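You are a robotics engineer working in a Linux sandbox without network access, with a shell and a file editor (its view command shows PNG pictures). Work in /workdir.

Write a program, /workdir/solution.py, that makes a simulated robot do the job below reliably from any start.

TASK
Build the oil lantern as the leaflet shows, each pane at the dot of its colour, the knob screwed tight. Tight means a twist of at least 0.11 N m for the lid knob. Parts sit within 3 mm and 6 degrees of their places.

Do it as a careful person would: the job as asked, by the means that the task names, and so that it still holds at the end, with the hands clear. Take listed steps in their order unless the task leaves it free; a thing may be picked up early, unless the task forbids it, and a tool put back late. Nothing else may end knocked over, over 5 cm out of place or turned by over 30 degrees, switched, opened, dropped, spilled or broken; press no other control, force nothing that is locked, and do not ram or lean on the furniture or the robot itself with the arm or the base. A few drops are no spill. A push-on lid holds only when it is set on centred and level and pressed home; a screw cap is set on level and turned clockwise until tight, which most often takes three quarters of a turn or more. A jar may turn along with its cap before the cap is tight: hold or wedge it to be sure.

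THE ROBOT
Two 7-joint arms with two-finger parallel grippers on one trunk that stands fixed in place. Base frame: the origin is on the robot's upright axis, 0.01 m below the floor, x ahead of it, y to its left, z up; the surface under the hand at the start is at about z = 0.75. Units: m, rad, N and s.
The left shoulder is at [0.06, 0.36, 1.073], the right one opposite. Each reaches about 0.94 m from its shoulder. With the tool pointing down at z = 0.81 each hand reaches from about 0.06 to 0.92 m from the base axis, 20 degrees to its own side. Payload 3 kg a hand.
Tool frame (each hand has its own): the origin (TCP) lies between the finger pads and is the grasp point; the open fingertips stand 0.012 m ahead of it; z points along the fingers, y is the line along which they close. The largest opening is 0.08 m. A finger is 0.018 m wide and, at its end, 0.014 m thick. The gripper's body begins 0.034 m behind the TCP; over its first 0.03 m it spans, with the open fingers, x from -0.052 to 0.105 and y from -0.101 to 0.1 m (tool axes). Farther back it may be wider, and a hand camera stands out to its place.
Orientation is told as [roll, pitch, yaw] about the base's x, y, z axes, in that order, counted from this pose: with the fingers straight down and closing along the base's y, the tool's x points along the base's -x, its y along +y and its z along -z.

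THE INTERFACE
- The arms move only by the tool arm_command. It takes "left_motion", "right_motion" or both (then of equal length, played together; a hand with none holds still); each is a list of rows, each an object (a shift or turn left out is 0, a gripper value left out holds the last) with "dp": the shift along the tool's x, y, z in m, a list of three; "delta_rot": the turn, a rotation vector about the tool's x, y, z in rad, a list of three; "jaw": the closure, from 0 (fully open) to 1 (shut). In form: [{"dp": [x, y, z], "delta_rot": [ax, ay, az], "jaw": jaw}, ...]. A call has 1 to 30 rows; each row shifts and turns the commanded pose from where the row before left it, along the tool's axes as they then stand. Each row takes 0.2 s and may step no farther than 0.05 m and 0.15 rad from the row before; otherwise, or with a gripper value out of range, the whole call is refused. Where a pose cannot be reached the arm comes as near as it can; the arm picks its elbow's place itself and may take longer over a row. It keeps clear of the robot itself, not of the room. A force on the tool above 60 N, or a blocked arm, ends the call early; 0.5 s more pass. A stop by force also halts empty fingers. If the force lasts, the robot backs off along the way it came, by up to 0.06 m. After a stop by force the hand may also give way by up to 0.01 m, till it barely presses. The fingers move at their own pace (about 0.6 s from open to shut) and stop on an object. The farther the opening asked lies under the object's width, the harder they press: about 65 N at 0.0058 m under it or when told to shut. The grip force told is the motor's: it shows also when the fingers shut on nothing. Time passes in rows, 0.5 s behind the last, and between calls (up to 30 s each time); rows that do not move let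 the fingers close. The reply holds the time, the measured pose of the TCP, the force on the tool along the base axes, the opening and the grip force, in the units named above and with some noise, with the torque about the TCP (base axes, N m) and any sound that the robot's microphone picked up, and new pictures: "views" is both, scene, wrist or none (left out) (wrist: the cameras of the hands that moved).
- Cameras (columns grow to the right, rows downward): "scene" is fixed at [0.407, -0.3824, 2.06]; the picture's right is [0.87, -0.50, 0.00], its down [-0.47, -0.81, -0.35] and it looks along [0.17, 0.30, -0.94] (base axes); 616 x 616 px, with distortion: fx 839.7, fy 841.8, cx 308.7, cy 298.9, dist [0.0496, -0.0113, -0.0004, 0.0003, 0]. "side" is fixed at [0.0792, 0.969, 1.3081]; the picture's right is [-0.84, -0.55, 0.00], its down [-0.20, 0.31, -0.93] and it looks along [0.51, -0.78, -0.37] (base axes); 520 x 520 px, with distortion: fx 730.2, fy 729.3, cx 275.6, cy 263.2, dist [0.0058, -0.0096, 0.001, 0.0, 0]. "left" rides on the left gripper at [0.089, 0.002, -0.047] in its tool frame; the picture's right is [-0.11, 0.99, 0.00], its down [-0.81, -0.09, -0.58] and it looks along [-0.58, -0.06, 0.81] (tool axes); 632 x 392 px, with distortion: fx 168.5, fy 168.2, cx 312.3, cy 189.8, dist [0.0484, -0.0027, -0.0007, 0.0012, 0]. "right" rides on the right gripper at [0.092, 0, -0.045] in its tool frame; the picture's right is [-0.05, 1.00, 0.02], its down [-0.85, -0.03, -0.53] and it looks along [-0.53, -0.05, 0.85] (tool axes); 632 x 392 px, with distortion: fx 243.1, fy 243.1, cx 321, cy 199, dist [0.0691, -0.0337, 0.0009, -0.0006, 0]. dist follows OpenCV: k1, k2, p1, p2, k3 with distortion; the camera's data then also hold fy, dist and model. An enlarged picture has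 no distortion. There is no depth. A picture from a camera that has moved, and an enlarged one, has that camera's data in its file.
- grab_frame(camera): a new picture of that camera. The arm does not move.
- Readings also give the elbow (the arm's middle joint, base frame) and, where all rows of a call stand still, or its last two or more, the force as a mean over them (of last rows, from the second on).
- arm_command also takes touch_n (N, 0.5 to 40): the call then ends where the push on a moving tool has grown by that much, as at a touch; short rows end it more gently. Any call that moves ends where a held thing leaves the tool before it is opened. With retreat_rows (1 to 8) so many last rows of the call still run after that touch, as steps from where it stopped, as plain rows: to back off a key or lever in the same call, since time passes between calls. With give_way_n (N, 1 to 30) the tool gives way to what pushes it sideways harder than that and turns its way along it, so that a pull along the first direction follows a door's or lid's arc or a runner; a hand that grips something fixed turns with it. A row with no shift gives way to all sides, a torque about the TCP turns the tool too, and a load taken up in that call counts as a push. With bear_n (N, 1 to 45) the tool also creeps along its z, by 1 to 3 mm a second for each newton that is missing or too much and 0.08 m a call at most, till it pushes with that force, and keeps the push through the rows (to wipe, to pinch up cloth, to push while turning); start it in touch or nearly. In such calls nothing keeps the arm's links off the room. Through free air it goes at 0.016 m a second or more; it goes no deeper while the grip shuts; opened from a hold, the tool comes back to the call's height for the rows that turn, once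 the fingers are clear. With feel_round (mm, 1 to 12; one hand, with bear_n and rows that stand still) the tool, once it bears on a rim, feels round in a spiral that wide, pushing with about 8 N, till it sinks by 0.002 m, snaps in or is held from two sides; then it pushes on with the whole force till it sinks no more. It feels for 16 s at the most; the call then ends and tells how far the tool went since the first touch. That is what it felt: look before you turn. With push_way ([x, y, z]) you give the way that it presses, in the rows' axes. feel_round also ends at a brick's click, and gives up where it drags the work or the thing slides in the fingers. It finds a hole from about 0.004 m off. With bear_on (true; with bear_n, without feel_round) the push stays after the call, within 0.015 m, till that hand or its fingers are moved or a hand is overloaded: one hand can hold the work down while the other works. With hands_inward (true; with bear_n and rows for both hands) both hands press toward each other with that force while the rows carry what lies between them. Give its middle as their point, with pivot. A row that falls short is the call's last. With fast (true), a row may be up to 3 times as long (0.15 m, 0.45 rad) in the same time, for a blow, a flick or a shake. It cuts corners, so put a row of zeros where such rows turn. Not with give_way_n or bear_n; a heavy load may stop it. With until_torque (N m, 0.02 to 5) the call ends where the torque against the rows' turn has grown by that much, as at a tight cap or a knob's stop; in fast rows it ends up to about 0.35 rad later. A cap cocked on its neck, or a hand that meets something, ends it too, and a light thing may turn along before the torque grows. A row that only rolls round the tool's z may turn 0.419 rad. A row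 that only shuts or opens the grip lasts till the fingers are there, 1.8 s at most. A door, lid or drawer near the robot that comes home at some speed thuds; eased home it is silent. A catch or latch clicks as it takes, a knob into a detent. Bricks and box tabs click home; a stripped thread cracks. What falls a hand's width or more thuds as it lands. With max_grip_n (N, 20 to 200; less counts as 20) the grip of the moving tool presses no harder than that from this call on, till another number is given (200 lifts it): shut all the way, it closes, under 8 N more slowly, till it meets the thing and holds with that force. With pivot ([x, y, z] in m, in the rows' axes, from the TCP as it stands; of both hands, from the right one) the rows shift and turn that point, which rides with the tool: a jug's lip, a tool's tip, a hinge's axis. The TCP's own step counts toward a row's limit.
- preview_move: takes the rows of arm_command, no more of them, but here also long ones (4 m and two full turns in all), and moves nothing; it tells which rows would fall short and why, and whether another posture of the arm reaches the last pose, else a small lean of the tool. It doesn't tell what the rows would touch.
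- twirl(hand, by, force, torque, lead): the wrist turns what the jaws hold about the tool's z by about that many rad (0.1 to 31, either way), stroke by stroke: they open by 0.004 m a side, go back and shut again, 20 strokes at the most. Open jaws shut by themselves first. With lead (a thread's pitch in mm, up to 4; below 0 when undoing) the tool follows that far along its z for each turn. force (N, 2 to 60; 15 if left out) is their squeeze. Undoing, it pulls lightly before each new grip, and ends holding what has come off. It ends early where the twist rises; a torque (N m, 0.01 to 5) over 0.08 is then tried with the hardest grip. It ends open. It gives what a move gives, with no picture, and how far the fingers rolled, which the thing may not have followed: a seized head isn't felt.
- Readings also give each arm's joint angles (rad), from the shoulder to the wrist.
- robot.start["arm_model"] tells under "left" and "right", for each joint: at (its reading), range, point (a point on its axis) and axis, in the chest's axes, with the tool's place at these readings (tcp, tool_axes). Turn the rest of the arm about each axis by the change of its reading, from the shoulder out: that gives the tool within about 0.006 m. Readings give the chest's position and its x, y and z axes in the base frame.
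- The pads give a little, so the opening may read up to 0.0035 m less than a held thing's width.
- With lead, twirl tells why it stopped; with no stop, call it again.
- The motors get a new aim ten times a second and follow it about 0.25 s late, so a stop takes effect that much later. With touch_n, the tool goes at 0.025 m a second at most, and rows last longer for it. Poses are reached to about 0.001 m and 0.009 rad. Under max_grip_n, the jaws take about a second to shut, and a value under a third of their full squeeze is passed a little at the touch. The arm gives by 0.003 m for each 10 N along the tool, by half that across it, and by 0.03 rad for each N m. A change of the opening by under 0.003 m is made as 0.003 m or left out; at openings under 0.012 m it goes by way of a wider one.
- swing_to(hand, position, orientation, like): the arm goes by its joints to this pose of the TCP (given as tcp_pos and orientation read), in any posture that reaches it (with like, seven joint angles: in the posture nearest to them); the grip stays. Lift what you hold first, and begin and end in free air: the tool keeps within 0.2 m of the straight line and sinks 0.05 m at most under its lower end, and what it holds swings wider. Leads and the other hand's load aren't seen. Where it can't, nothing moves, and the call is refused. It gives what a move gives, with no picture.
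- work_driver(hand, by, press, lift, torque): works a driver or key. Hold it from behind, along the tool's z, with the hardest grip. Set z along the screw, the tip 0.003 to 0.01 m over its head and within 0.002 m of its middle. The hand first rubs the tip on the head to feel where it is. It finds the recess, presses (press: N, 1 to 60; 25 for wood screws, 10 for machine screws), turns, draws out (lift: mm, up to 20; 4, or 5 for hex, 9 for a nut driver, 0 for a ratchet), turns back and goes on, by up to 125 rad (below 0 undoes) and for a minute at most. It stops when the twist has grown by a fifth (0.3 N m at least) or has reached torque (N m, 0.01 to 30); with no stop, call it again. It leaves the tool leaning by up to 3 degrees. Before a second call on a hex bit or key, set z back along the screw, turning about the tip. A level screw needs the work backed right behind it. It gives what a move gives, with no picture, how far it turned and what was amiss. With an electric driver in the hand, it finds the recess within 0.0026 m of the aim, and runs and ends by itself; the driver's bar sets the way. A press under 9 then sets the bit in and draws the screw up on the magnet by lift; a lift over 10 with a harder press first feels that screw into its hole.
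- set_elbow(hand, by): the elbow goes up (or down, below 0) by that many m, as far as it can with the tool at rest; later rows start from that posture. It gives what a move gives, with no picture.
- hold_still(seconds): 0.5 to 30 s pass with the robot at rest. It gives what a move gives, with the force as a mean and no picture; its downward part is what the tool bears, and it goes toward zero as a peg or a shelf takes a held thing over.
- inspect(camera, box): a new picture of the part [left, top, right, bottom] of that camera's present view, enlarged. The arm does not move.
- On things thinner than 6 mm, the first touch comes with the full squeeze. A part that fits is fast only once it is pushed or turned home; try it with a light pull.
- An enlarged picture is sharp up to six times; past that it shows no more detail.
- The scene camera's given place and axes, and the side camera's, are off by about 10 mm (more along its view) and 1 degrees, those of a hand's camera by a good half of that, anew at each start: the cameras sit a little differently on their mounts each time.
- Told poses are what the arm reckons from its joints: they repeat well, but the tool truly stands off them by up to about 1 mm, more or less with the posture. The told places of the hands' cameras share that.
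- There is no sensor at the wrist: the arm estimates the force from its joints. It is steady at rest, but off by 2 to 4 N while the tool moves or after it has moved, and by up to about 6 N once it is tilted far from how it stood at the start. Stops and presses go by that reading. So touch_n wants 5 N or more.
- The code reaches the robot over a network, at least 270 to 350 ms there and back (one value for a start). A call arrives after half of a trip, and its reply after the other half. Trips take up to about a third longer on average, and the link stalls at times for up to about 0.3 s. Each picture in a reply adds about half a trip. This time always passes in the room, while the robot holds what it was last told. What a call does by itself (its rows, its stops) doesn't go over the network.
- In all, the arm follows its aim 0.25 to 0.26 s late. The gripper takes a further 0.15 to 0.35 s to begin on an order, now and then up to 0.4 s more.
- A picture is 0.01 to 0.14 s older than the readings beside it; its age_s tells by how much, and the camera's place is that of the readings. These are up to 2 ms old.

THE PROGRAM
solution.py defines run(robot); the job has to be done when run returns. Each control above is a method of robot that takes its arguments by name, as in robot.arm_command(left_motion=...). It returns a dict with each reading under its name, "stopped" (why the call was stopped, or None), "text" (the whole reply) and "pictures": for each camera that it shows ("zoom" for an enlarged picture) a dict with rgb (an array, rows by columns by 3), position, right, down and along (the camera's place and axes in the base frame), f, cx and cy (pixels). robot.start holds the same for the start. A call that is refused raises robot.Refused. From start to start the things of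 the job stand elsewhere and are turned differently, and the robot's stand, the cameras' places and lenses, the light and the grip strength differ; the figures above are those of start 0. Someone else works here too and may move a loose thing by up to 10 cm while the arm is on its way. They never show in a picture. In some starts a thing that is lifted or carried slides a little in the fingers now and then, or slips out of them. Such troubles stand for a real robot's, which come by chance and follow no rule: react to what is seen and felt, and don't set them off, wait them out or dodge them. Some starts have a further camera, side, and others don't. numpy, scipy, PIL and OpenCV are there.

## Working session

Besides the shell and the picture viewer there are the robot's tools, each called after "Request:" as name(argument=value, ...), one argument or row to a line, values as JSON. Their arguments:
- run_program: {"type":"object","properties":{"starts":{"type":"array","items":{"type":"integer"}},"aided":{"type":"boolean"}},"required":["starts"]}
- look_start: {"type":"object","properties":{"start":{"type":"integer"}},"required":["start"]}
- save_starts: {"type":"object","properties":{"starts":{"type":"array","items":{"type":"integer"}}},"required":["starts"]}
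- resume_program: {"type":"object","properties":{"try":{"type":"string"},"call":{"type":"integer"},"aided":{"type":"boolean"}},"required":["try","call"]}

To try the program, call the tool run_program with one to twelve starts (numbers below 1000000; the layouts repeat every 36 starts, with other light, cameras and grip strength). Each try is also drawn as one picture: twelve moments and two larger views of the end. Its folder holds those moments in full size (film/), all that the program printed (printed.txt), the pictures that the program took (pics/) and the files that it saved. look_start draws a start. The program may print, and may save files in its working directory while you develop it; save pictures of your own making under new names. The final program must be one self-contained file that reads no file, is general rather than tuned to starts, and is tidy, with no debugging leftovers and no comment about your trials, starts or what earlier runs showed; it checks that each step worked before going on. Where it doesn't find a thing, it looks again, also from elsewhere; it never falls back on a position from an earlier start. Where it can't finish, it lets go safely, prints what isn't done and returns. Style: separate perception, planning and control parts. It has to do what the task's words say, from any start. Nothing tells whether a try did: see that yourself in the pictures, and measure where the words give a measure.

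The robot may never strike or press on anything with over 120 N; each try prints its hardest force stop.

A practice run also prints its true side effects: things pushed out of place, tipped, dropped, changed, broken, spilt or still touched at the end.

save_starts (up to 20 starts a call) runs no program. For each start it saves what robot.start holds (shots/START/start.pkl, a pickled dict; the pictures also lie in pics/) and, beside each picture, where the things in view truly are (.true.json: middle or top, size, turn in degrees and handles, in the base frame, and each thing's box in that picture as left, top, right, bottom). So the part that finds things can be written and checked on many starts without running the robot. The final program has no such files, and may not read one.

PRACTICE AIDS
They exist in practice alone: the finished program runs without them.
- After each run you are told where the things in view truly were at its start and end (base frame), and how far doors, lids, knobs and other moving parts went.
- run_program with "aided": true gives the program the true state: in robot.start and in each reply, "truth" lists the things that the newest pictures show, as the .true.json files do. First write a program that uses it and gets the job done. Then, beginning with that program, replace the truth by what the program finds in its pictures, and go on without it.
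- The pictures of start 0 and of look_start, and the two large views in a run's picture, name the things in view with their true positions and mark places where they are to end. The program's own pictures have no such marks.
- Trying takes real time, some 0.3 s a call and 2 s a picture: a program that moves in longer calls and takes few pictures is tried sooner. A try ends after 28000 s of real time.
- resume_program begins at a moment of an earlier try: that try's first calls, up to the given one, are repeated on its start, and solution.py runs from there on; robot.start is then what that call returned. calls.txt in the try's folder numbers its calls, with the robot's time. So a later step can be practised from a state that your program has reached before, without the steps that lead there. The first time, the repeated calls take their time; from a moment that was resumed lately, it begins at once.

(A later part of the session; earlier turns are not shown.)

```bash
cd /workdir/src; cat 26_world.py 30_plan.py
```

```text
class World:
    """What is known of the room: the table's height, the kit's parts and their seats.

    clutter holds places of other things, mishaps the tool poses at which something went wrong.
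    """

    def __init__(self):
        self.table = 0.74
        self.base, self.crown = Part("base", BASE), Part("crown", CROWN)
        self.dish, self.cup, self.candle = Part("dish", DISH), Part("cup", CUP), Part("candle", CANDLE)
        self.bowl, self.lid, self.knob = Part("bowl", BOWL), Part("lid", LID), Part("knob", KNOB)
        self.post_rack, self.pane_rack = Part("post rack", POST_RACK), Part("pane rack", PANE_RACK)
        self.leaflet = Part("leaflet", LEAFLET)
        self.slots = {rack: [Seat(rack, place, stock.depth, 0, stock.turns, stock.play)
                             for place in stock.places]
                      for rack, stock in zip((self.post_rack, self.pane_rack), STOCKS.values())}
        self.posts = [Part("post", POST, seat=slot) for slot in self.slots[self.post_rack]]
        self.panes = [Part("pane", PANE, seat=slot) for slot in self.slots[self.pane_rack]]
        self.missing = [self.base, self.crown, self.post_rack, self.pane_rack, self.lid, self.cup,
                        self.bowl, self.dish, self.candle, self.knob]
        self.kit = self.missing + self.posts + self.panes
        self.dots, self.clutter, self.mishaps = None, np.zeros((0, 3)), []
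        self.resize(1.04 * MM)

    def resize(self, scale):
        for part in self.kit:
            part.scale = scale
            if part.root in self.missing:
                part.pose = part.seat.pose if part.seat else Pose()

    def others(self, *parts):
        """All that has been found, but for these parts."""
        return [part for part in (*self.kit, self.leaflet)
                if part.pose and part.root not in self.missing and part not in parts]

    def behind_leaflet(self, points):
        """Whether these places lie under the leaflet, or behind the wall that it stands at."""
        back, aside, _ = np.moveaxis(self.leaflet.pose.local(points), -1, 0)
        return back > np.where(abs(aside) < LEAFLET.high[1] * MM, 0, LEAFLET.high[0] * MM)

    def tops_near(self, part):
        """The heights on which the part may come to rest, if it falls about where it is."""
        tops = [self.table]
        for other in self.others(part, self.leaflet, *self.posts, *self.panes):
            top = other.cloud[:, 2].max()
            if norm(level(other.middle - part.middle)) < other.radius + 60 * MM:
                if abs(top - np.array(tops)).min() > 8 * MM:
                    tops.append(top)
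        return tops

    def slots_for(self, part):
        return [slot for rack, slots in self.slots.items() for slot in slots
                if STOCKS[rack.shape].shape is part.shape]

    def load(self, holder):
        return [part for part in self.kit if part.seat and part.seat.holder is holder]

    def free(self, seats):
        return [seat for seat in seats if all(part.seat is not seat for part in self.kit)]

    def move(self, part, pose):
        """Notes a part's new pose; what it carries goes along."""
        for other in self.load(part):
            self.move(other, pose @ part.pose.inverse() @ other.pose)
        part.pose = Pose(pose.p, rot(rotvec(pose.R)))

    def found(self, part, pose, seat=None):
        self.move(part, pose)
        part.seat, part.astray = seat, part.lies and not seat
        self.missing = [other for other in self.missing if other is not part]

    @contextmanager
    def supposing(self, moves):
        """For a while, has the parts at the seats given with them."""
        before = {part: part.pose for part, _ in moves}
        for part, seat in moves:
            part.pose = seat.pose
        try:
            yield
        finally:
            for part, pose in before.items():
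                part.pose = pose

    def looks(self, part):
        """The model to look for, a rack with what it holds, and the parts that may hide it."""
        model = part.at(part.pose)
        if part.astray:
            model.shape = ASTRAY.get(part.shape, part.shape)
        if part not in self.slots:
            return model, self.others(part)
        empty = self.free(self.slots[part])
        filled = [outline for outline, slot in zip(STOCKS[part.shape].outlines, self.slots[part])
                  if slot not in empty]
        model.shape = Shape(part.shape.solids + filled, part.shape.marks, 2, part.shape.sure)
        return model, self.others(part, *self.load(part))


# ---------------------------------------------------------------------------
# Planning
# ---------------------------------------------------------------------------

SAFE_HEIGHT, CLUTTER_HEIGHT, FULL_STRETCH, MOST_TILT = 130 * MM, 85 * MM, 0.7165, 1.2
MOST_RIGHTING = 75 * DEG
# The low and high corners of the table's middle part, where things may be set down.
OPEN_TABLE = np.array([(0.42, -0.32), (0.82, 0.42)])
# The left hand without its fingers, as the low and high corners of boxes in the tool frame (mm).
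HAND_BOXES = [[(-24, -105, -108), (24, 105, -31)], [(-56, -24, -84), (-20, 24, -39)],
              [(20, -23, -92), (114, 23, -36)], [(-46, -46, -150), (46, 46, -100)],
              [(-28, 40, -150), (28, 90, -100)]]
# A finger's half width, thickness and stretch along the tool (mm), from its tip back.
FINGER_STEPS = [(9, 14, -7, 12), (10, 19, -15, -7), (10, 26, -33, -15)]

Plan = namedtuple("Plan", "cost hand part pinch grip seat")


def cost_of(plan):
    return plan.cost


def off_table(point):
    return norm(point[:2] - np.clip(point[:2], *OPEN_TABLE))


def shoulder(hand):
    return np.array([0.06, 0.36 * HANDS[hand], 1.073])


def tool_pose(p, yaw=0.0, pitch=0.0):
    return Pose(p, rot(UP * yaw) @ rot(EY * pitch) @ DOWN)


def parking(hand):
    return tool_pose((0.29, 0.53 * HANDS[hand], 1.05), 0.5 * HANDS[hand])


def tool_yaw(pose):
    turn = pose.R @ DOWN
    return np.arctan2(turn[1, 0] - turn[0, 1], turn[0, 0] + turn[1, 1])


def tool_tilt(pose):
    return np.pi - pose.lean


def roll(hand, pose):
    """About how far the last joint stands from the middle of its range."""
    return wrap(tool_yaw(pose) - bearing(pose.p - shoulder(hand)) + HANDS[hand] * np.pi / 4)


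def wrist(hand, pose):
    return pose(0.088 * unit(level(pose.local(shoulder(hand)))) - 0.207 * UP)


def stretch(hand, pose):
    return norm(wrist(hand, pose) - shoulder(hand))


def drawn_in(hand, pose):
    """The pose, brought level toward the shoulder as far as it is out of reach."""
    excess = np.clip(stretch(hand, pose) - FULL_STRETCH, 0, 0.1)
    return pose.shifted(1.3 * excess * unit(level(shoulder(hand) - pose.p)))


def posture_cost(hand, pose):
    """How awkward a pose and the way up from it are for the arm; infinite if out of reach."""
    reach, turn = max(stretch(hand, pose), stretch(hand, pose.shifted(0.1 * UP))), roll(hand, pose)
    tilt = tool_tilt(pose)
    crossed = pose.p[1] * HANDS[hand] < -0.33
    if not 0.25 < reach < FULL_STRETCH or abs(turn) > 2.65 or tilt > MOST_TILT or crossed:
        return np.inf
    strain = max(reach - 0.69, 0.33 - norm(level(wrist(hand, pose))), 0)
    camera_low = max(-pose.R[2, 0] - 0.55, 0)
    return (strain / 0.02) ** 2 + (turn / 2.5) ** 4 + (tilt / 0.4) ** 2 + 15 * camera_low


def lookout(camera, point, distance, turn=0.0, pitch=0.0):
    """The tool pose from which a hand's camera has the point straight ahead."""
    tool = tool_pose((0, 0, 0), bearing(point - shoulder(camera.name)) + turn, pitch)
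    return tool.shifted(point - (tool @ camera.mount)(UP * distance))


def opening(part, pinch):
    return pinch.width * part.scale + pinch.play * MM


def last_drop(part, pinch, seat):
    """How far a part may have to sink by itself, where the fingers cannot follow it all the way."""
    if not seat.depth:
        return 12 * MM * (pinch in FALLEN_PINCHES[part.shape])
    return max(seat.depth + 6 - pinch.tips, 0) * part.scale * pinch.edgewise


def way_out(tool):
    """The steepest way in which open jaws leave what lies between them."""
    return unit(UP - tool.R[2, 1] * tool.R[:, 1])


def upright_grips(part, fineness):
    for pinch in PINCHES.get(part.shape, ()):
        pitches = np.arange(-52.5, 53, 7.5 / fineness) * DEG
        for yaw, pitch in itertools.product(pinch.yaws, pitches):
            # The middle of the pads' ends lies on the part's axis, their lowest corner at the tips.
            corner = (4 * np.cos(pitch) + 9 * abs(np.sin(pitch))) * MM
            touch = np.array([*pinch.aside, pinch.tips]) * part.scale + UP * corner
            grip = tool_pose(touch, yaw * DEG, pitch) @ Pose(-8 * MM * UP)
            yield pinch.cost + 2 * abs(pitch), pinch, grip


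def fallen_grips(part, fineness):
    cloud, floor = part.cloud, part.floor
    spin = bearing(part.pose.R[2]) * (part.shape.round or part.shape is POST)
    for pinch in FALLEN_PINCHES.get(part.shape, ()):
        bulk = Bulk("left", opening(part, pinch))
        tips = bulk.corners[bulk.corners[:, 2] > 0]
        for yaw, pitch in itertools.product(pinch.yaws, np.arange(-180, 180, 15 / fineness)):
            frame = part.frame(UP * pinch.tips, spin + yaw * DEG) @ Pose(np.r_[pinch.aside, 0] * part.scale)
            tool = frame @ tool_pose(0 * UP, 0, pitch * DEG) @ Pose(-3 * MM * UP)
            tool = tool.shifted(UP * max(floor + 0.1 * MM - tool(tips)[:, 2].min(), 0))
            off_middle = abs(tool.local(frame.p) / MM - 3 * UP) / (9, 1.5, 9)
            if tool_tilt(tool) < MOST_TILT and abs(tool.R[2, 1]) < 0.7 and off_middle.max() < 0.95:
                passing = (tool.shifted(way_out(tool) * out * MM) for out in (0, 20, 40, 60))
                if all(bulk.gaps(pose, cloud).min() > 2 * MM for pose in passing):
                    yield 2 * off_middle.max() + 4 * abs(tool.R[2, 1]), pinch, part.pose.inverse() @ tool


@lru_cache(maxsize=64)
def grips_by_stance(shape, scale, up, fineness):
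    part = Part("", shape, Pose(R=rot(EY * -np.arccos(up[2])) @ rot(UP * -bearing(np.array(up)))), scale)
    return sorted((fallen_grips if part.lies else upright_grips)(part, fineness), key=lambda way: way[0])


def grips(part, fineness=1):
    """Ways to hold a part, as (cost, pinch, tool pose in the part's frame), the plainest first."""
    return grips_by_stance(part.shape, part.scale, tuple(part.pose.R[2].round(4)), fineness)


class Bulk:
    """The space that a hand takes up, with its jaws at an opening and with what it carries."""

    def __init__(self, hand, width, load=()):
        boxes = [np.sort(np.multiply(box, (1, HANDS[hand], 1)), axis=0) * MM for box in HAND_BOXES]
        for (half, thick, back, front), side in itertools.product(FINGER_STEPS, (-1, 1)):
            box = np.array([(-half, 0, back), (half, thick, front)]) * MM + EY * width / 2
            boxes.append(np.sort(box * (1, side, 1), axis=0))
        if len(load):
            boxes.append([load.min(0), load.max(0)])
        self.hand, self.boxes = hand, np.array(boxes)
        self.corners = np.vstack([list(itertools.product(*box.T)) for box in self.boxes])

    def balls(self, pose):
        """The middles of balls that cover the wrist and the end of the forearm, and their radius."""
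        middle = wrist(self.hand, pose)
        back = unit(shoulder(self.hand) - middle)
        inward = HANDS[self.hand] * unit(np.cross(back, pose.R[:, 2]))
        return middle + np.array([0 * back, 0.075 * inward, 0.11 * back]), 0.056

    def lowest(self, pose):
        middles, radius = self.balls(pose)
        return min(pose(self.corners)[:, 2].min(), middles[:, 2].min() - radius)

    def gaps(self, pose, points):
        """How far each of the points is from the hand."""
        local, (middles, radius) = pose.local(points)[:, None], self.balls(pose)
        outside = local - np.clip(local, self.boxes[:, 0], self.boxes[:, 1])
        return np.minimum(norm(outside).min(1), norm(points[:, None] - middles).min(1) - radius)


class Room:
    """The things that a hand has to keep clear of: all in the world but the given parts."""

    FAR = 50 * MM

    def __init__(self, world, *without):
        parts = world.others(*without)
        self.table, self.mishaps = world.table, world.mishaps
        self.clutter = world.clutter + UP * CLUTTER_HEIGHT
        self.clouds = [part.cloud for part in parts]
        self.middles = np.array([part.middle for part in parts]).reshape(-1, 3)
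        self.extents = np.array([part.extent for part in parts])
        self.margins = np.array([12 * MM * (part is world.leaflet) for part in parts])

    def gaps(self, bulk, pose, below=FAR):
        """The room left to each thing, but for what lies more than so far below the hand."""
        gaps, lowest = bulk.gaps(pose, self.middles) - self.extents, bulk.lowest(pose)
        for k in np.flatnonzero(gaps < self.FAR):
            cloud = self.clouds[k]
            gaps[k] = bulk.gaps(pose, cloud[cloud[:, 2] > lowest - below]).min(initial=1.0)
        return np.append(gaps - self.margins, np.sign(lowest - self.table))

    def cost(self, bulk, pose):
        gaps = self.gaps(bulk, pose, below=0)
        if gaps.min() <= 0:
            return np.inf
        gaps = gaps[gaps < self.FAR]
        clutter = bulk.gaps(pose, self.clutter[norm(self.clutter - pose.p) < 0.2]).clip(0)
        again = [(norm(pose.p - other.p) / 0.03) ** 2 + (pose.angle_to(other) / 0.5) ** 2
                 for other in self.mishaps]
        return (np.sum(np.exp(-gaps / (4 * MM)) + 0.3 * np.exp(-gaps / (15 * MM)))
                + 1.2 * np.log1p(np.exp(-clutter / (10 * MM)).sum()) + 3 * np.exp(-np.array(again)).sum())

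    def easiest(self, bulk, poses, limit=np.inf):
        """The cost and index of the best of these tool poses, if that is under the limit."""
        postures = [posture_cost(bulk.hand, pose) for pose in poses]
        choice = (np.inf, 0)
        for k in np.argsort(postures):
            if postures[k] < min(choice[0], limit):
                choice = min(choice, (postures[k] + self.cost(bulk, poses[k]), k))
        return choice

    def hover(self, bulk, pose):
        """The pose, raised till the hand is well over everything."""
        pose = pose.shifted(UP * max(self.table + SAFE_HEIGHT - bulk.lowest(pose), 0))
        while self.gaps(bulk, drawn_in(bulk.hand, pose)).min() < 25 * MM:
            pose = pose.shifted(10 * MM * UP)
        return drawn_in(bulk.hand, pose)

    def route(self, bulk, start, goal):
        """Poses that lead up from the start, across in free air, and down to the goal."""
        def raised(pose):
            return drawn_in(hand, pose.shifted(UP * max(height - pose.p[2], 0)))

        hand = bulk.hand
        turn = sum(sign * (roll(hand, pose) + bearing(pose.p - shoulder(hand)))
                   for sign, pose in ((1, goal), (-1, start)))
        unturned = goal @ Pose(R=rot(UP * turn))
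        length = norm(level(goal.p - start.p)) + 0.12 * (abs(turn) + start.angle_to(unturned))
        across = [start.toward(unturned, share) @ Pose(R=rot(-UP * turn * share))
                  for share in np.linspace(0, 1, int(length / (35 * MM)) + 2)]
        height = min(start.p[2], goal.p[2])
        if length > 20 * MM:
            lowered = [Pose(level(pose.p) + UP * height, pose.R) for pose in across]
            height = max(self.hover(bulk, pose).p[2] for pose in lowered)
        lift = start.shifted(UP * np.clip(height - start.p[2], 0, 0.1))
        return [drawn_in(hand, lift)] + [raised(pose) for pose in across] + [goal]


class Planner:
    """Chooses which part goes where, by which hand and with which grip."""

    DETOUR, DROP = 4, 20

    def __init__(self, world):
        self.world = world

    def direct(self, part, seat, limit=np.inf, fineness=1):
        """The best plan that takes the part to the seat in one go."""
        room, plan = Room(self.world, part), Plan(limit, None, part, None, None, seat)
        turns = symmetries(0 if part.shape.round and not part.lies else part.turns, fineness)
        goals = [seat.pose @ turn for turn in symmetries(seat.turns)]
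        for (cost, pinch, grip), hand in itertools.product(grips(part, fineness), HANDS):
            drop = last_drop(part, pinch, seat)
            cost += self.DROP * (drop * seat.depth > 0)
            if cost < plan.cost:
                bulk, held = Bulk(hand, opening(part, pinch)), [turn @ grip for turn in turns]
                picking, k = room.easiest(bulk, [part.pose @ pose for pose in held], plan.cost - cost)
                cost += picking
                if cost < plan.cost:
                    ends = [goal.shifted(UP * drop) @ held[k] for goal in goals]
                    cost += room.easiest(bulk, ends, plan.cost - cost)[0]
                    plan = min(plan, Plan(cost, hand, part, pinch, held[k], seat), key=cost_of)
        return plan

    def graspable(self, part):
        """Whether any hand gets at the part as it lies."""
        room = Room(self.world, part)
        return any(room.easiest(Bulk(hand, opening(part, pinch)), [part.pose @ grip])[0] < np.inf
                   for (_, pinch, grip), hand in itertools.product(grips(part, 3), HANDS))

    def placing(self, arm, seat):
        """The cost and the turn with which the part that the arm holds goes best into the seat."""
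        part, turns, room = arm.held, symmetries(seat.turns), Room(self.world, arm.held)
        for slack in (0, 2.5 * MM):
            easing = slack * (UP + unit(shoulder(arm.hand) - seat.pose.p))
            end = seat.pose.shifted(UP * last_drop(part, arm.pinch, seat) + easing)
            cost, k = room.easiest(Bulk(arm.hand, opening(part, arm.pinch) - 2 * slack),
                                   [end @ turn @ arm.grip for turn in turns])
            if cost < np.inf:
                break
        return cost, turns[k]

    def free_places(self, part):
        """The roomiest places on the table that have room for the part."""
        world = self.world
        taken = level(np.vstack([other.cloud for other in world.others(part)] + [world.clutter]))
        xs, ys = (np.arange(low, high, 0.03) for low, high in OPEN_TABLE.T)
        spots = [Pose((x, y, world.table)) for x in xs for y in ys]
        finds = [(norm(taken - level(spot.p)).min(), spot) for spot in spots]
        finds = [(min(room, 0.13) - norm(spot.p[:2] - (0.58, 0)) / 8, spot)
                 for room, spot in finds if room > part.extent + 8 * MM]
        return [spot.p for _, spot in distinct(finds, 0.1)[:4]]

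    def on_table(self, part, turn, yaws=(0,)):
        return [Seat.on_table(part.resting(place, rot(UP * yaw * DEG) @ turn))
                for place in self.free_places(part) for yaw in yaws]

    def stands(self, part):
        """Free seats in which the part can stand, or from which it tips toward standing."""
        if self.world.slots_for(part):
            return self.world.free(self.world.slots_for(part))
        lean = max(part.pose.lean - MOST_RIGHTING, 0)
        return self.on_table(part, rot(EX * lean), (0, 90, 180, 270) if lean else (0,))

    def rests(self, part):
        """Free seats in which the part can stay for a while, standing or lying as it is."""
        if not part.lies:
            return self.stands(part)
        if part.shape.round:
            return self.on_table(part, flattened(part))
        spin = (np.pi / 2 - bearing(part.pose.R[2])) * (part.shape is not PANE)
        return self.on_table(part, FLAT @ rot(UP * spin), (0, -60, -120, -180))

    def slides(self, part):
        """Shifts and turns by which a fallen part can slide over the table to where a hand gets at it."""
        def slid(share):
            return part.at(part.pose.turned(UP * spin * share, part.middle).shifted(shift * share))

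        def overlap(moved):
            return sum(other.holds(moved.cloud).sum() for other in near)

        world, axis = self.world, bearing(part.pose.R[:, 2])
        near = [other for other in world.others(part)
                if norm(other.middle - part.middle) < other.extent + 0.2]
        ways = (0, 180, 15, -15, 165, 195) if part.shape is POST else range(0, 360, 30)
        for spin, length, way in itertools.product((0, 0.8, -0.8), (45, 75, 110, 150), ways):
            shift = heading(axis + way * DEG) * length * MM
            end = part.resting(level(part.middle + shift) + UP * world.table, flattened(slid(1)))
            blocked = (overlap(slid(gone / length)) > overlap(part) + 3
                       for gone in range(10, length + 6, 10))
            if off_table(end.middle) < off_table(part.middle) + 10 * MM and not any(blocked):
                with world.supposing([(part, Seat.on_table(end))]):
                    freed = not end.clashes(near) and self.graspable(part)
                if freed:
                    yield shift, spin

    def dragging(self, part):
        """How shut fingers draw a fallen part into the open: the hand, and its first and last pose."""
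        room = Room(self.world, part)
        plumb = part.middle + np.linspace(part.extent, -part.extent, 400)[:, None] * UP
        top = plumb[part.holds(plumb).argmax()]
        tools = [tool_pose(top + UP * abs(pitch) * 9 * MM, yaw * DEG, pitch) @ Pose(-12 * MM * UP)
                 for yaw in range(0, 360, 15) for pitch in (0, 0.3, -0.3, 0.6, -0.6)]
        starts = [(room.easiest(Bulk(hand, 0), [tool])[0], hand, tool) for hand in HANDS for tool in tools]
        starts = sorted((start for start in starts if start[0] < np.inf), key=lambda start: start[0])
        for shift, spin in self.slides(part):
            for _, hand, tool in starts:
                way = [tool.turned(UP * spin * share, top).shifted(shift * share)
                       for share in (0.35, 0.7, 1)]
                if all(room.easiest(Bulk(hand, 0), [pose])[0] < np.inf for pose in way):
                    return hand, tool, way[-1]
        raise NoWay(f"no hand gets at the fallen {part.name}")

    def by_rest(self, part, seat, limit, fineness=1, meanwhile=()):
        """The best first leg to a rest, at the cost of both; meanwhile, other parts move to seats."""
        plan = Plan(limit, None, part, None, None, seat)
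        for rest in self.rests(part) if limit > self.DETOUR else ():
            with self.world.supposing([*meanwhile, (part, rest)]):
                second = self.direct(part, seat, plan.cost - self.DETOUR)
            if second.hand:
                first = self.direct(part, rest, plan.cost - self.DETOUR - second.cost, fineness)
                if first.hand:
                    plan = first._replace(cost=first.cost + second.cost + self.DETOUR)
        return plan

    def choose(self, wants):
        """The best next move toward one of the wants (part, seat), by way of a rest if need be."""
        plan = Plan(np.inf, *[None] * 5)
        for fineness in (1, 3):
            for way, (part, seat) in itertools.product((self.direct, self.by_rest), wants):
                plan = min(plan, way(part, seat, plan.cost, fineness), key=cost_of)
            if plan.hand:
                return plan
        raise NoWay("no hand can bring the next part to its place")

    def forethought(self, part, seat, meanwhile):
        """A plan that sets the part elsewhere now, if what is built meanwhile would hem it in."""
        with self.world.supposing(meanwhile):
            later = self.by_rest(part, seat, self.direct(part, seat).cost).cost
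        return self.by_rest(part, seat, later - 1, meanwhile=meanwhile)
```

```bash
cd /workdir/src; cat 40_arm.py 45_body.py 50_scout.py
```

```text
# ---------------------------------------------------------------------------
# Control
# ---------------------------------------------------------------------------

FULL_OPENING = 80 * MM
# Under a push the commanded pose lies deeper than the tool, and the tool creeps outward (m/N).
SINKING, CREEP = 0.55 * MM, 0.11 * MM


def rows_between(start, end, step, turn_step=0.14):
    turn = rotvec(start.R.T @ end.R)
    count = int(max(norm(end.p - start.p) / step, norm(turn) / turn_step)) + 1
    return [{"dp": ((end.p - start.p) @ start.toward(end, k / count).R / count).tolist(),
             "delta_rot": (turn / count).tolist()} for k in range(count)]


class Arm:
    """One arm: its readings, its commanded pose (aim), and the part that it holds in its grip."""

    def __init__(self, robot, hand):
        self.robot, self.hand = robot, hand
        self.held = self.grip = self.pinch = None
        self.note(robot.start, astray=True)
        self.camera, self.easy_joints = Camera(robot, hand, self), self.joints.tolist()

    def note(self, reply, astray):
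        """Takes in the readings, and notices when the held part is gone."""
        position, angles, self.width, self.torque, self.elbow, self.joints = (
            np.array(reply[f"{self.hand}_{name}"], float)
            for name in ("tcp_pos", "orientation", "width", "wrist_torque", "elbow", "joint angles"))
        self.pose = Pose(position, Rotation.from_euler("xyz", angles).as_matrix() @ DOWN)
        if astray:
            self.aim_anew()
        if self.held:
            self.held.pose = self.pose @ self.grip.inverse()
            if self.width < max(self.pinch.width * self.held.scale - 6 * MM, 1 * MM):
                part, self.held = self.held, None
                raise Lost(part)

    def aim_anew(self):
        self.aim, self.arrivals = self.pose, 1

    def call(self, control, **arguments):
        """Runs one of the robot's controls; tells whether it was stopped."""
        try:
            reply = control(**arguments)
        except self.robot.Refused as refusal:
            raise Trouble(f"the {self.hand} arm refused: {refusal}") from None
        self.note(reply, astray=reply["stopped"] or "feel_round" in arguments)
        return bool(reply["stopped"])

    def bulk(self, width=None):
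        load = self.grip.local(self.held.at(Pose()).cloud) if self.held else ()
        return Bulk(self.hand, self.width if width is None else width, load)

    def command(self, rows, **options):
        """Plays the rows; tells whether they were cut short."""
        return any(self.call(self.robot.arm_command, **{f"{self.hand}_motion": rows[k:k + 30]}, **options)
                   for k in range(0, len(rows), 30))

    def follow(self, poses, step=45 * MM, width=None, **options):
        """Goes through the poses, setting the jaws after the first; tells whether it was stopped."""
        legs = [rows_between(start, end, step) for start, end in zip([self.aim, *poses], poses)]
        if width is not None:
            legs[1][0]["jaw"] = 1 - min(width / FULL_OPENING, 1)
        self.aim = poses[-1]
        return self.command(sum(legs, []), **options)

    def move(self, *poses, **options):
        """Goes through the poses in free air."""
        if self.follow(poses, **options):
            raise Trouble(f"the {self.hand} hand met something on its way")
        off = norm(self.pose.p - self.aim.p) > 2.5 * MM or self.pose.angle_to(self.aim) > 1.2 * DEG
        self.arrivals = 1 if off else min(self.arrivals + 1, 8)
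        self.aim = self.aim.toward(self.pose, 1 / self.arrivals)
        if norm(self.pose.p - poses[-1].p) > 8 * MM or self.pose.angle_to(poses[-1]) > 3 * DEG:
            raise Trouble(f"the {self.hand} hand falls short")

    def raise_elbow(self):
        """Brings the elbow back up if it has wandered to a side, where joints run into their ends."""
        sideways = unit(np.cross(UP, wrist(self.hand, self.pose) - shoulder(self.hand)))
        for _ in range(2):
            if abs((self.elbow - shoulder(self.hand)) @ sideways) > 50 * MM:
                self.call(self.robot.set_elbow, hand=self.hand, by=0.3)

    def unwind(self, height):
        """If the forearm has rolled over, rises and swings back into an easy posture at this height."""
        if abs(self.joints[4]) > 1.85:
            self.follow([self.aim.shifted(UP * max(height - self.aim.p[2], 0))])
            outward = level(self.pose.p - shoulder(self.hand))
            place = level(shoulder(self.hand)) + 0.5 * unit(outward) + UP * height
            self.call(self.robot.swing_to, hand=self.hand, position=place.tolist(),
                      orientation=[0, 0, float(bearing(outward))], like=self.easy_joints)
            self.aim_anew()

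    def settle(self, pose, within):
        """Goes to a nearby pose, and closer if need be."""
        for _ in range(3):
            self.move(pose, step=20 * MM)
            if norm(level(self.pose.p - pose.p)) < within:
                return

    def touch(self, pose, force=6, step=3 * MM):
        """Goes slowly down toward the pose till it meets something; tells whether it did."""
        met = self.follow([Pose(level(pose.p) + UP * self.aim.p[2], pose.R), pose], step, touch_n=force)
        if met:
            self.aim = Pose(level(pose.p) + UP * self.pose.p[2], pose.R)
        return met

    def lower(self, pose):
        """Goes down to the pose, ready to stop at anything in the way."""
        if self.touch(pose, 9, 5 * MM) and self.pose.p[2] > pose.p[2] + 2 * MM:
            raise Trouble(f"the {self.hand} hand met something below it")

    def dip(self, pose, deeper):
        """Goes straight to the pose, and so much deeper if nothing stops the fingertips."""
        self.follow([pose, pose.shifted(-UP * deeper)], 2.5 * MM, touch_n=5)
        if norm(self.pose.p - pose.p) > 5 * MM:
            raise Trouble(f"the {self.hand} hand met something below it")

    def feel(self, force, width):
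        """Presses down and feels round for the way in."""
        self.command([{}, {}], bear_n=force, feel_round=width / MM,
                     push_way=(-UP @ self.aim.R).tolist())

    def wipe(self, start, end):
        """Sets the fingertips down at the start, draws them to the end with a light push, and rises."""
        if self.touch(start.shifted(-8 * MM * UP)):
            self.follow([Pose(level(end.p) + UP * self.aim.p[2], end.R)], 4 * MM, bear_n=8,
                        push_way=(-UP @ self.aim.R).tolist())
        self.aim_anew()
        self.move(self.aim.shifted(35 * MM * UP), step=9 * MM)

    @contextmanager
    def bearing_down(self, force):
        """For a while, presses the tool straight down where it stands."""
        place = self.pose.p
        shift = -CREEP * force * unit(level(place - shoulder(self.hand)))
        for _ in range(2):
            self.command([{"dp": (shift @ self.aim.R / 4).tolist()}] * 4 + [{}], bear_n=force)
            self.aim, shift = self.aim.shifted(shift), level(place - self.pose.p)
        self.aim = self.aim.shifted(-UP * SINKING * force)
        try:
            yield
        finally:
            self.follow([Pose(level(place) + UP * self.pose.p[2], self.aim.R)], step=4 * MM)

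    def wring(self, angle, **options):
        """Rolls the tool clockwise; tells the torque that is read against that."""
        count = int(abs(angle) / 0.4) + 1
        self.aim = self.aim @ Pose(R=rot(UP * angle))
        self.command([{"delta_rot": [0, 0, angle / count]}] * count, **options)
        return self.torque[2]

    def open(self, width):
        self.held = None
        self.command([{"jaw": 1 - min(width / FULL_OPENING, 1)}])

    def let_go(self, width, shift=0.0):
        """Takes the push off what is gripped and shifts it, then opens the jaws and rises."""
        self.settle(Pose(self.pose.p + shift + 0.3 * MM * UP, self.aim.R), 0.5 * MM)
        self.open(width)
        self.move(self.aim.shifted(35 * MM * UP), step=9 * MM)

    def shut(self, part, pinch):
        """Grips the part, and makes sure that something of its width is between the pads."""
        self.command([{"jaw": 1}], max_grip_n=pinch.force)
        if not -3.5 * MM < self.width - pinch.width * part.scale < 1.5 * MM or self.width < MM:
            self.open(opening(part, pinch))
            raise Lost(part)

    def hold(self, part, pinch):
        self.shut(part, pinch)
        self.held, self.pinch, self.grip = part, pinch, part.pose.inverse() @ self.pose

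class Body:
    """The robot as a whole: moves one hand at a time through the room."""

    def __init__(self, robot, world):
        self.world, self.scene = world, Camera(robot, "scene")
        self.arms = {hand: Arm(robot, hand) for hand in HANDS}

    def nearest(self, point):
        return min(self.arms.values(), key=lambda arm: norm(point - shoulder(arm.hand)))

    def carry(self, arm, goal, width=None):
        arm.unwind(self.world.table + 0.33)
        route = Room(self.world, arm.held).route(arm.bulk(width), arm.aim, goal)
        arm.move(*route, width=width)
        arm.raise_elbow()

    def park(self, but=None):
        for arm in self.arms.values():
            if arm is not but and norm(arm.aim.p - parking(arm.hand).p) > 20 * MM:
                self.carry(arm, parking(arm.hand))

    def go(self, arm, goal, width=None):
        self.park(but=arm)
        self.carry(arm, goal, width)

    def go_over(self, arm, pose, width=None):
        self.go(arm, Room(self.world, arm.held).hover(arm.bulk(width), pose), width)

    def look_at(self, arm, point, distance, turn, pitch):
        """Points a hand's camera at the point, from nearer the shoulder if need be; False if it can't."""
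        bulk, room = arm.bulk(FULL_OPENING), Room(self.world)
        homeward = unit(np.cross(UP, shoulder(arm.hand) - point))
        for lean, farther in ((0, 0), (0.05, 0.04), (0.2, 0.02), (0.35, 0.05), (0.5, 0.08)):
            pose = lookout(arm.camera, point, distance + farther, turn, pitch)
            pose = pose.turned(homeward * lean, point)
            if (posture_cost(arm.hand, pose) < 6 and room.gaps(bulk, pose).min() > 40 * MM
                    and bulk.lowest(pose) > self.world.table + SAFE_HEIGHT):
                with suppress(Trouble):
                    self.go(arm, pose, FULL_OPENING)
                    return True
        return False
# ---------------------------------------------------------------------------
# Scouting
# ---------------------------------------------------------------------------

WORK_AREA = np.array([0.65, 0, 0]), np.array([0.36, 0.62])
# Ways for a hand to look at a point: the camera's distance, and the turn and pitch of the hand.
GAUGING = [(0.38, 0, 0), (0.27, 0.9, -0.3), (0.24, 1.4, 0.1), (0.24, 2.1, 0.5), (0.24, 2.9, 0.6),
           (0.29, 0, -0.4), (0.24, -2.9, 0.6), (0.24, -2.1, 0.5), (0.24, -1.4, 0.1), (0.27, -0.9, -0.3)]
FROM_SIDES = [(0.29, 1.3, 0.15), (0.29, 0, 0.1), (0.29, -1.3, 0.15)]
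FROM_ABOVE = (0.38, 0, 0.3)
SEARCHING = [(0.5, 0.38), (0.76, 0.38), (0.74, 0.1), (0.5, 0.1)]


class Scout:
    """Finds the parts and keeps track of them; those that are doubted may have fallen over."""

    def __init__(self, body, world):
        self.body, self.world = body, world
        self.ruled_out, self.doubted = {part: [] for part in world.kit}, set()

    def frames(self):
        """Whole pictures of the work area, first from the scene camera, then from the hands."""
        self.body.park()
        yield self.body.scene, self.body.scene.frame(), WORK_AREA
        for arm, (x, y) in itertools.product(self.body.arms.values(), SEARCHING):
            middle = np.array([x, y * HANDS[arm.hand], 0])
            if self.body.look_at(arm, middle + UP * self.world.table, *FROM_ABOVE):
                yield arm.camera, arm.camera.frame(), (middle, 0.22)

    def sight_base(self, camera, guess, doubt):
        """A view of the base, its support there, and the base as it appears in it."""
        view = camera.zoom(guess, doubt + 5 * MM)
        sight = guess.middle - view.pose.p
        finds = [spot([view], guess.at(guess.pose.shifted(sight * share)), np.arange(-4, 5, 2) * DEG,
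                      doubt, 2 * MM)[0] for share in np.linspace(-1, 1, 7) * doubt / 0.4]
        seen = guess.at(best(finds)[1])
        free = freedom((3, 3, norm(sight) * 30), (1, 1, 2), view.pose.R)
        for reach in (4 * MM, 1.5 * MM):
            seen.pose = fit([view], seen, free, reach=reach)
        return view, support(view, seen), seen

    def first_sight(self):
        world = self.world
        for camera, frame, (middle, half) in self.frames():
            if not camera.arm:
                world.leaflet.pose = find_leaflet(frame, world.table)
            guesses = [Part("base", BASE, Pose(middle + UP * world.table), scale * MM)
                       for scale in (0.94, 0.98, 1.02, 1.06, 1.1)]
            _, pose, guess = best([(*spot([frame], guess, yaws_of(guess, 3 * MM), half, 3 * MM)[0], guess)
                                   for guess in guesses])
            view, score, seen = self.sight_base(camera, guess.at(pose), 15 * MM)
            if score > BASE.sure:
                return guess.at(pose), (camera, view, seen)
        raise Trouble("the base is not to be seen")

    def find_base(self):
        """Finds the base, its size and the colours of its dots, and gauges the cameras on it."""
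        world, colours = self.world, []
        guess, sight = self.first_sight()
        gauge = Gauge(guess)

        def take_in(camera, view, seen):
            base = gauge.add(camera, view, seen)
            world.found(world.base, base.pose)
            world.table, view.white = base.pose.p[2], camera.white
            world.resize(base.scale)
            colours.append(dot_colours(view, seen))

        take_in(*sight)
        for arm in self.body.arms.values():
            before = len(colours)
            for way in GAUGING:
                if self.body.look_at(arm, world.base.middle, *way):
                    doubt = (40 if len(colours) < before + 2 else 12) * MM
                    view, score, seen = self.sight_base(arm.camera, world.base, doubt)
                    if score > BASE.sure:
                        take_in(arm.camera, view, seen)
            if len(colours) < before + 4:
                raise Trouble(f"the {arm.hand} camera does not show the base well enough")
        world.dots = np.median(colours, axis=0)

    def survey(self):
        """Seeks the things that are missing, after a check on where the other loose ones are."""
        world = self.world
        if not world.missing:
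            return
        if world.dots is None:
            self.find_base()
        for camera, frame, area in self.frames():
            if not camera.arm:
                world.leaflet.pose = find_leaflet(frame, world.table)
                for part in world.others(world.leaflet):
                    if not part.seat and not world.load(part) and not self.sees(camera, part, 8 * MM):
                        world.missing.append(part)
            for part in world.kit:
                for turn in STANCES[part.shape][0][:None if part in self.doubted else 1]:
                    if part in world.missing:
                        self.seek(camera, frame, area, part, turn)
            if not world.missing:
                return
        self.doubted.update(world.missing)
        self.ruled_out[world.missing[0]].clear()
        raise Trouble(f"the {world.missing[0].name} is not to be seen")

    def seek(self, camera, frame, area, part, turn):
        """Takes a closer look at the places in a whole picture that look most like the part."""
        world = self.world
        model, others = world.looks(part)
        model = model.resting(area[0] + UP * world.table, rot(UP * part.pose.yaw) @ turn)
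        cell = np.clip(model.radius / 25, 1.6 * MM, 2.5 * MM)
        taken = level(np.vstack([other.cloud for other in others] + self.ruled_out[part]))
        room = 0.8 * max(min(model.shape.high[:2]), 9) * part.scale
        places = spot([frame], model, yaws_of(model, 1.5 * cell), area[1], cell, 20)
        places = [place for place in (model.at(pose) for _, pose in places)
                  if norm(taken - level(place.middle)).min() > room
                  and not world.behind_leaflet(place.middle) and colour_match([frame], place, others) > 0.5]
        finds = [(part.shape.sure + 0.15, None)]
        for place in places[:5]:
            view = camera.zoom(place, 20 * MM)
            score, pose = recognise(view, place, others, 6 * MM, 20 * DEG)
            finds.append((score, self.by_dots(view, pose) if part is world.base else pose))
            if score > 0.72:
                break
        if best(finds)[1]:
            world.found(part, best(finds)[1])

    def by_dots(self, view, pose):
        """Of the six ways round for the base, the one its dots show; the nearest if panes hide them."""
        def mismatch(pose):
            return -np.sum(chroma(dot_colours(view, base.at(pose))) * chroma(self.world.dots))

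        base = self.world.base
        glazed = any(pane.root is base for pane in self.world.panes)
        return min((pose @ turn for turn in symmetries(6)), key=base.pose.angle_to if glazed else mismatch)

    def map_clutter(self):
        """Notes where things stand that do not belong to the kit."""
        world, body = self.world, self.body
        body.park()
        views = [body.scene.frame()]
        for arm in body.arms.values():
            outermost = max(world.kit, key=lambda part: part.pose.p[1] * HANDS[arm.hand])
            if body.look_at(arm, np.array([0.68, outermost.pose.p[1], world.table]), *FROM_ABOVE):
                views.append(arm.camera.frame())
        world.clutter = np.vstack([find_clutter(view, world.table, world.others()) for view in views])

    def name_panes(self):
        """Tells the panes' colours, from above and from a few sides."""
        world, rack = self.world, self.world.pane_rack

        def tints(camera):
            view = camera.zoom(world.looks(rack)[0], 10 * MM)
            return [tint(view, pane, world.others(pane)) for pane in world.panes]

        arm, colours = self.body.nearest(rack.pose.p), []
        for turn in (-0.9, -0.3, 0.3, 0.9):
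            if self.body.look_at(arm, rack.middle, 0.33, turn, -0.15):
                if self.sees(arm.camera, rack, 40 * MM, 5 * DEG):
                    colours.append(tints(arm.camera))
        if len(colours) < 2:
            raise Lost(rack)
        for pane, colour in zip(world.panes, name_colours(np.median(colours, axis=0))):
            pane.name = f"{colour} pane"

    def sees(self, camera, part, half=0.0, turn=0.0):
        """Whether the part is about where it is believed to be; a hand's camera notes where exactly."""
        model, others = self.world.looks(part)
        score, pose = recognise(camera.zoom(model, half + 5 * MM), model, others, half, turn)
        if score > part.shape.sure and camera.arm:
            self.world.move(part, settled(part.at(pose), self.world.table) if part.lies else pose)
        return score > part.shape.sure

    def hidden(self, camera, part):
        """Whether the camera can show only little of the part."""
        outlook = camera.outlook
        shown, _ = seen_edges(outlook, part, self.world.others(part))
        return len(shown) < 0.25 * len(part.edges(outlook.pose.p)[0])

    def locate(self, camera, part, half=0.0, turn=0.0):
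        """Measures where a part is, after the thing that it stands on."""
        if part.seat:
            self.locate(camera, part.seat.holder if part.shape is KNOB else part.root, 5 * MM, np.pi)
            there = any(self.sees(camera, part, half + more, turn) for more in (0, 4 * MM))
        else:
            there = (self.sees(camera, part, 8 * MM, 15 * DEG)
                     or (part.shape is BASE and self.hidden(camera, part))
                     or self.sees(camera, part, 25 * MM, 20 * DEG))
        if not there:
            raise Lost(part)

    def check_grip(self, arm):
        """Measures how the held part sits in the hand."""
        model, others = self.world.looks(arm.held)
        slid = model.at(model.pose.shifted(arm.pose.R[:, 2] * model.extent / 4))
        view = arm.camera.zoom(slid, 8 * MM + model.extent / 3)
        score, pose = recognise_held(view, model.at(arm.pose @ arm.grip.inverse()), arm.pose, others)
        if score > 0.3:
            arm.held.pose, arm.grip = pose, pose.inverse() @ arm.pose

    def find_again(self, part, seats):
        """Finds a part that was moved or has slipped near its last place, or else notes it as missing."""
        if not self.look_round(part, seats):
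            self.ruled_out[part].append(part.middle)
            self.doubted.add(part)
            self.world.missing.append(part)
            raise Lost(part)

    def from_sides(self, part, margin):
        arm = self.body.nearest(part.middle)
        return [arm.camera.zoom(part, margin)
                for way in FROM_SIDES if self.body.look_at(arm, part.middle, *way)]

    def look_round(self, part, seats):
        """Seeks the part round its last place, from several sides: in one of the seats, or loose."""
        world, place = self.world, level(part.middle)
        part.seat, part.astray = None, True
        model, others = world.looks(part)
        views = self.from_sides(model.resting(place + UP * world.table, model.pose.R), 0.11)
        if not views or self.sits_in(views, part, world.free(seats)):
            return bool(views)
        finds = [recognise_from_sides(views, model, others)]
        for turns, handicap in zip(STANCES[part.shape], (0, 0.05)):
            if best(finds)[0] < 0.7:
                starts = [model.resting(place + UP * top, rot(UP * part.pose.yaw) @ turn)
                          for top in world.tops_near(part) for turn in turns]
                finds += [(score - handicap, pose) for score, pose in search(views, starts, others, 0.12)]
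        return any(self.confirm(part, pose) for score, pose in distinct(finds, 20 * MM)[:2] if score > 0.27)

    def sits_in(self, views, part, seats):
        """Whether the views show the part in one of the seats."""
        world, finds = self.world, [(part.shape.sure, None, None)]
        seats = [seat for seat in seats if norm(level(seat.pose.p - part.middle)) < 60 * MM]
        holders = [seat.holder for seat in seats]
        for holder in dict.fromkeys([holder.root for holder in holders] + holders):
            model, others = world.looks(holder)
            world.move(holder, fit(views, model, freedom((2, 2, 1), (0, 0, 2)), others, reach=4 * MM))
        for seat in seats:
            shape = ROD if part.shape is POST and not seat.turns else part.shape
            for start in Part(part.name, shape, seat.nearest(part.pose), part.scale, seat).leanings():
                score, pose = recognise_from_sides(views, start, world.others(part))
                finds.append((score * seat.holds(pose), pose, seat))
        _, pose, seat = best(finds)
        if seat:
            world.found(part, pose, seat)
        return bool(seat)

    def confirm(self, part, pose):
        """Whether close views show the loose part about in this pose, with one end up or the other."""
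        model, others = self.world.looks(part)
        model.pose = pose
        views = self.from_sides(model, 12 * MM)
        score, model.pose = recognise_either_end(views, model, others) if views else (0, pose)
        if score < model.shape.sure + 0.08:
            return False
        if part.shape is PANE and model.pose.R[2, 2] < 0:
            model.pose = model.pose.turned(np.pi * model.pose.R[:, 1], model.middle)
        pose = settled(part.at(model.pose), self.world.table)
        self.world.found(part, self.by_dots(views[0], pose) if part is self.world.base else pose)
        return True
```

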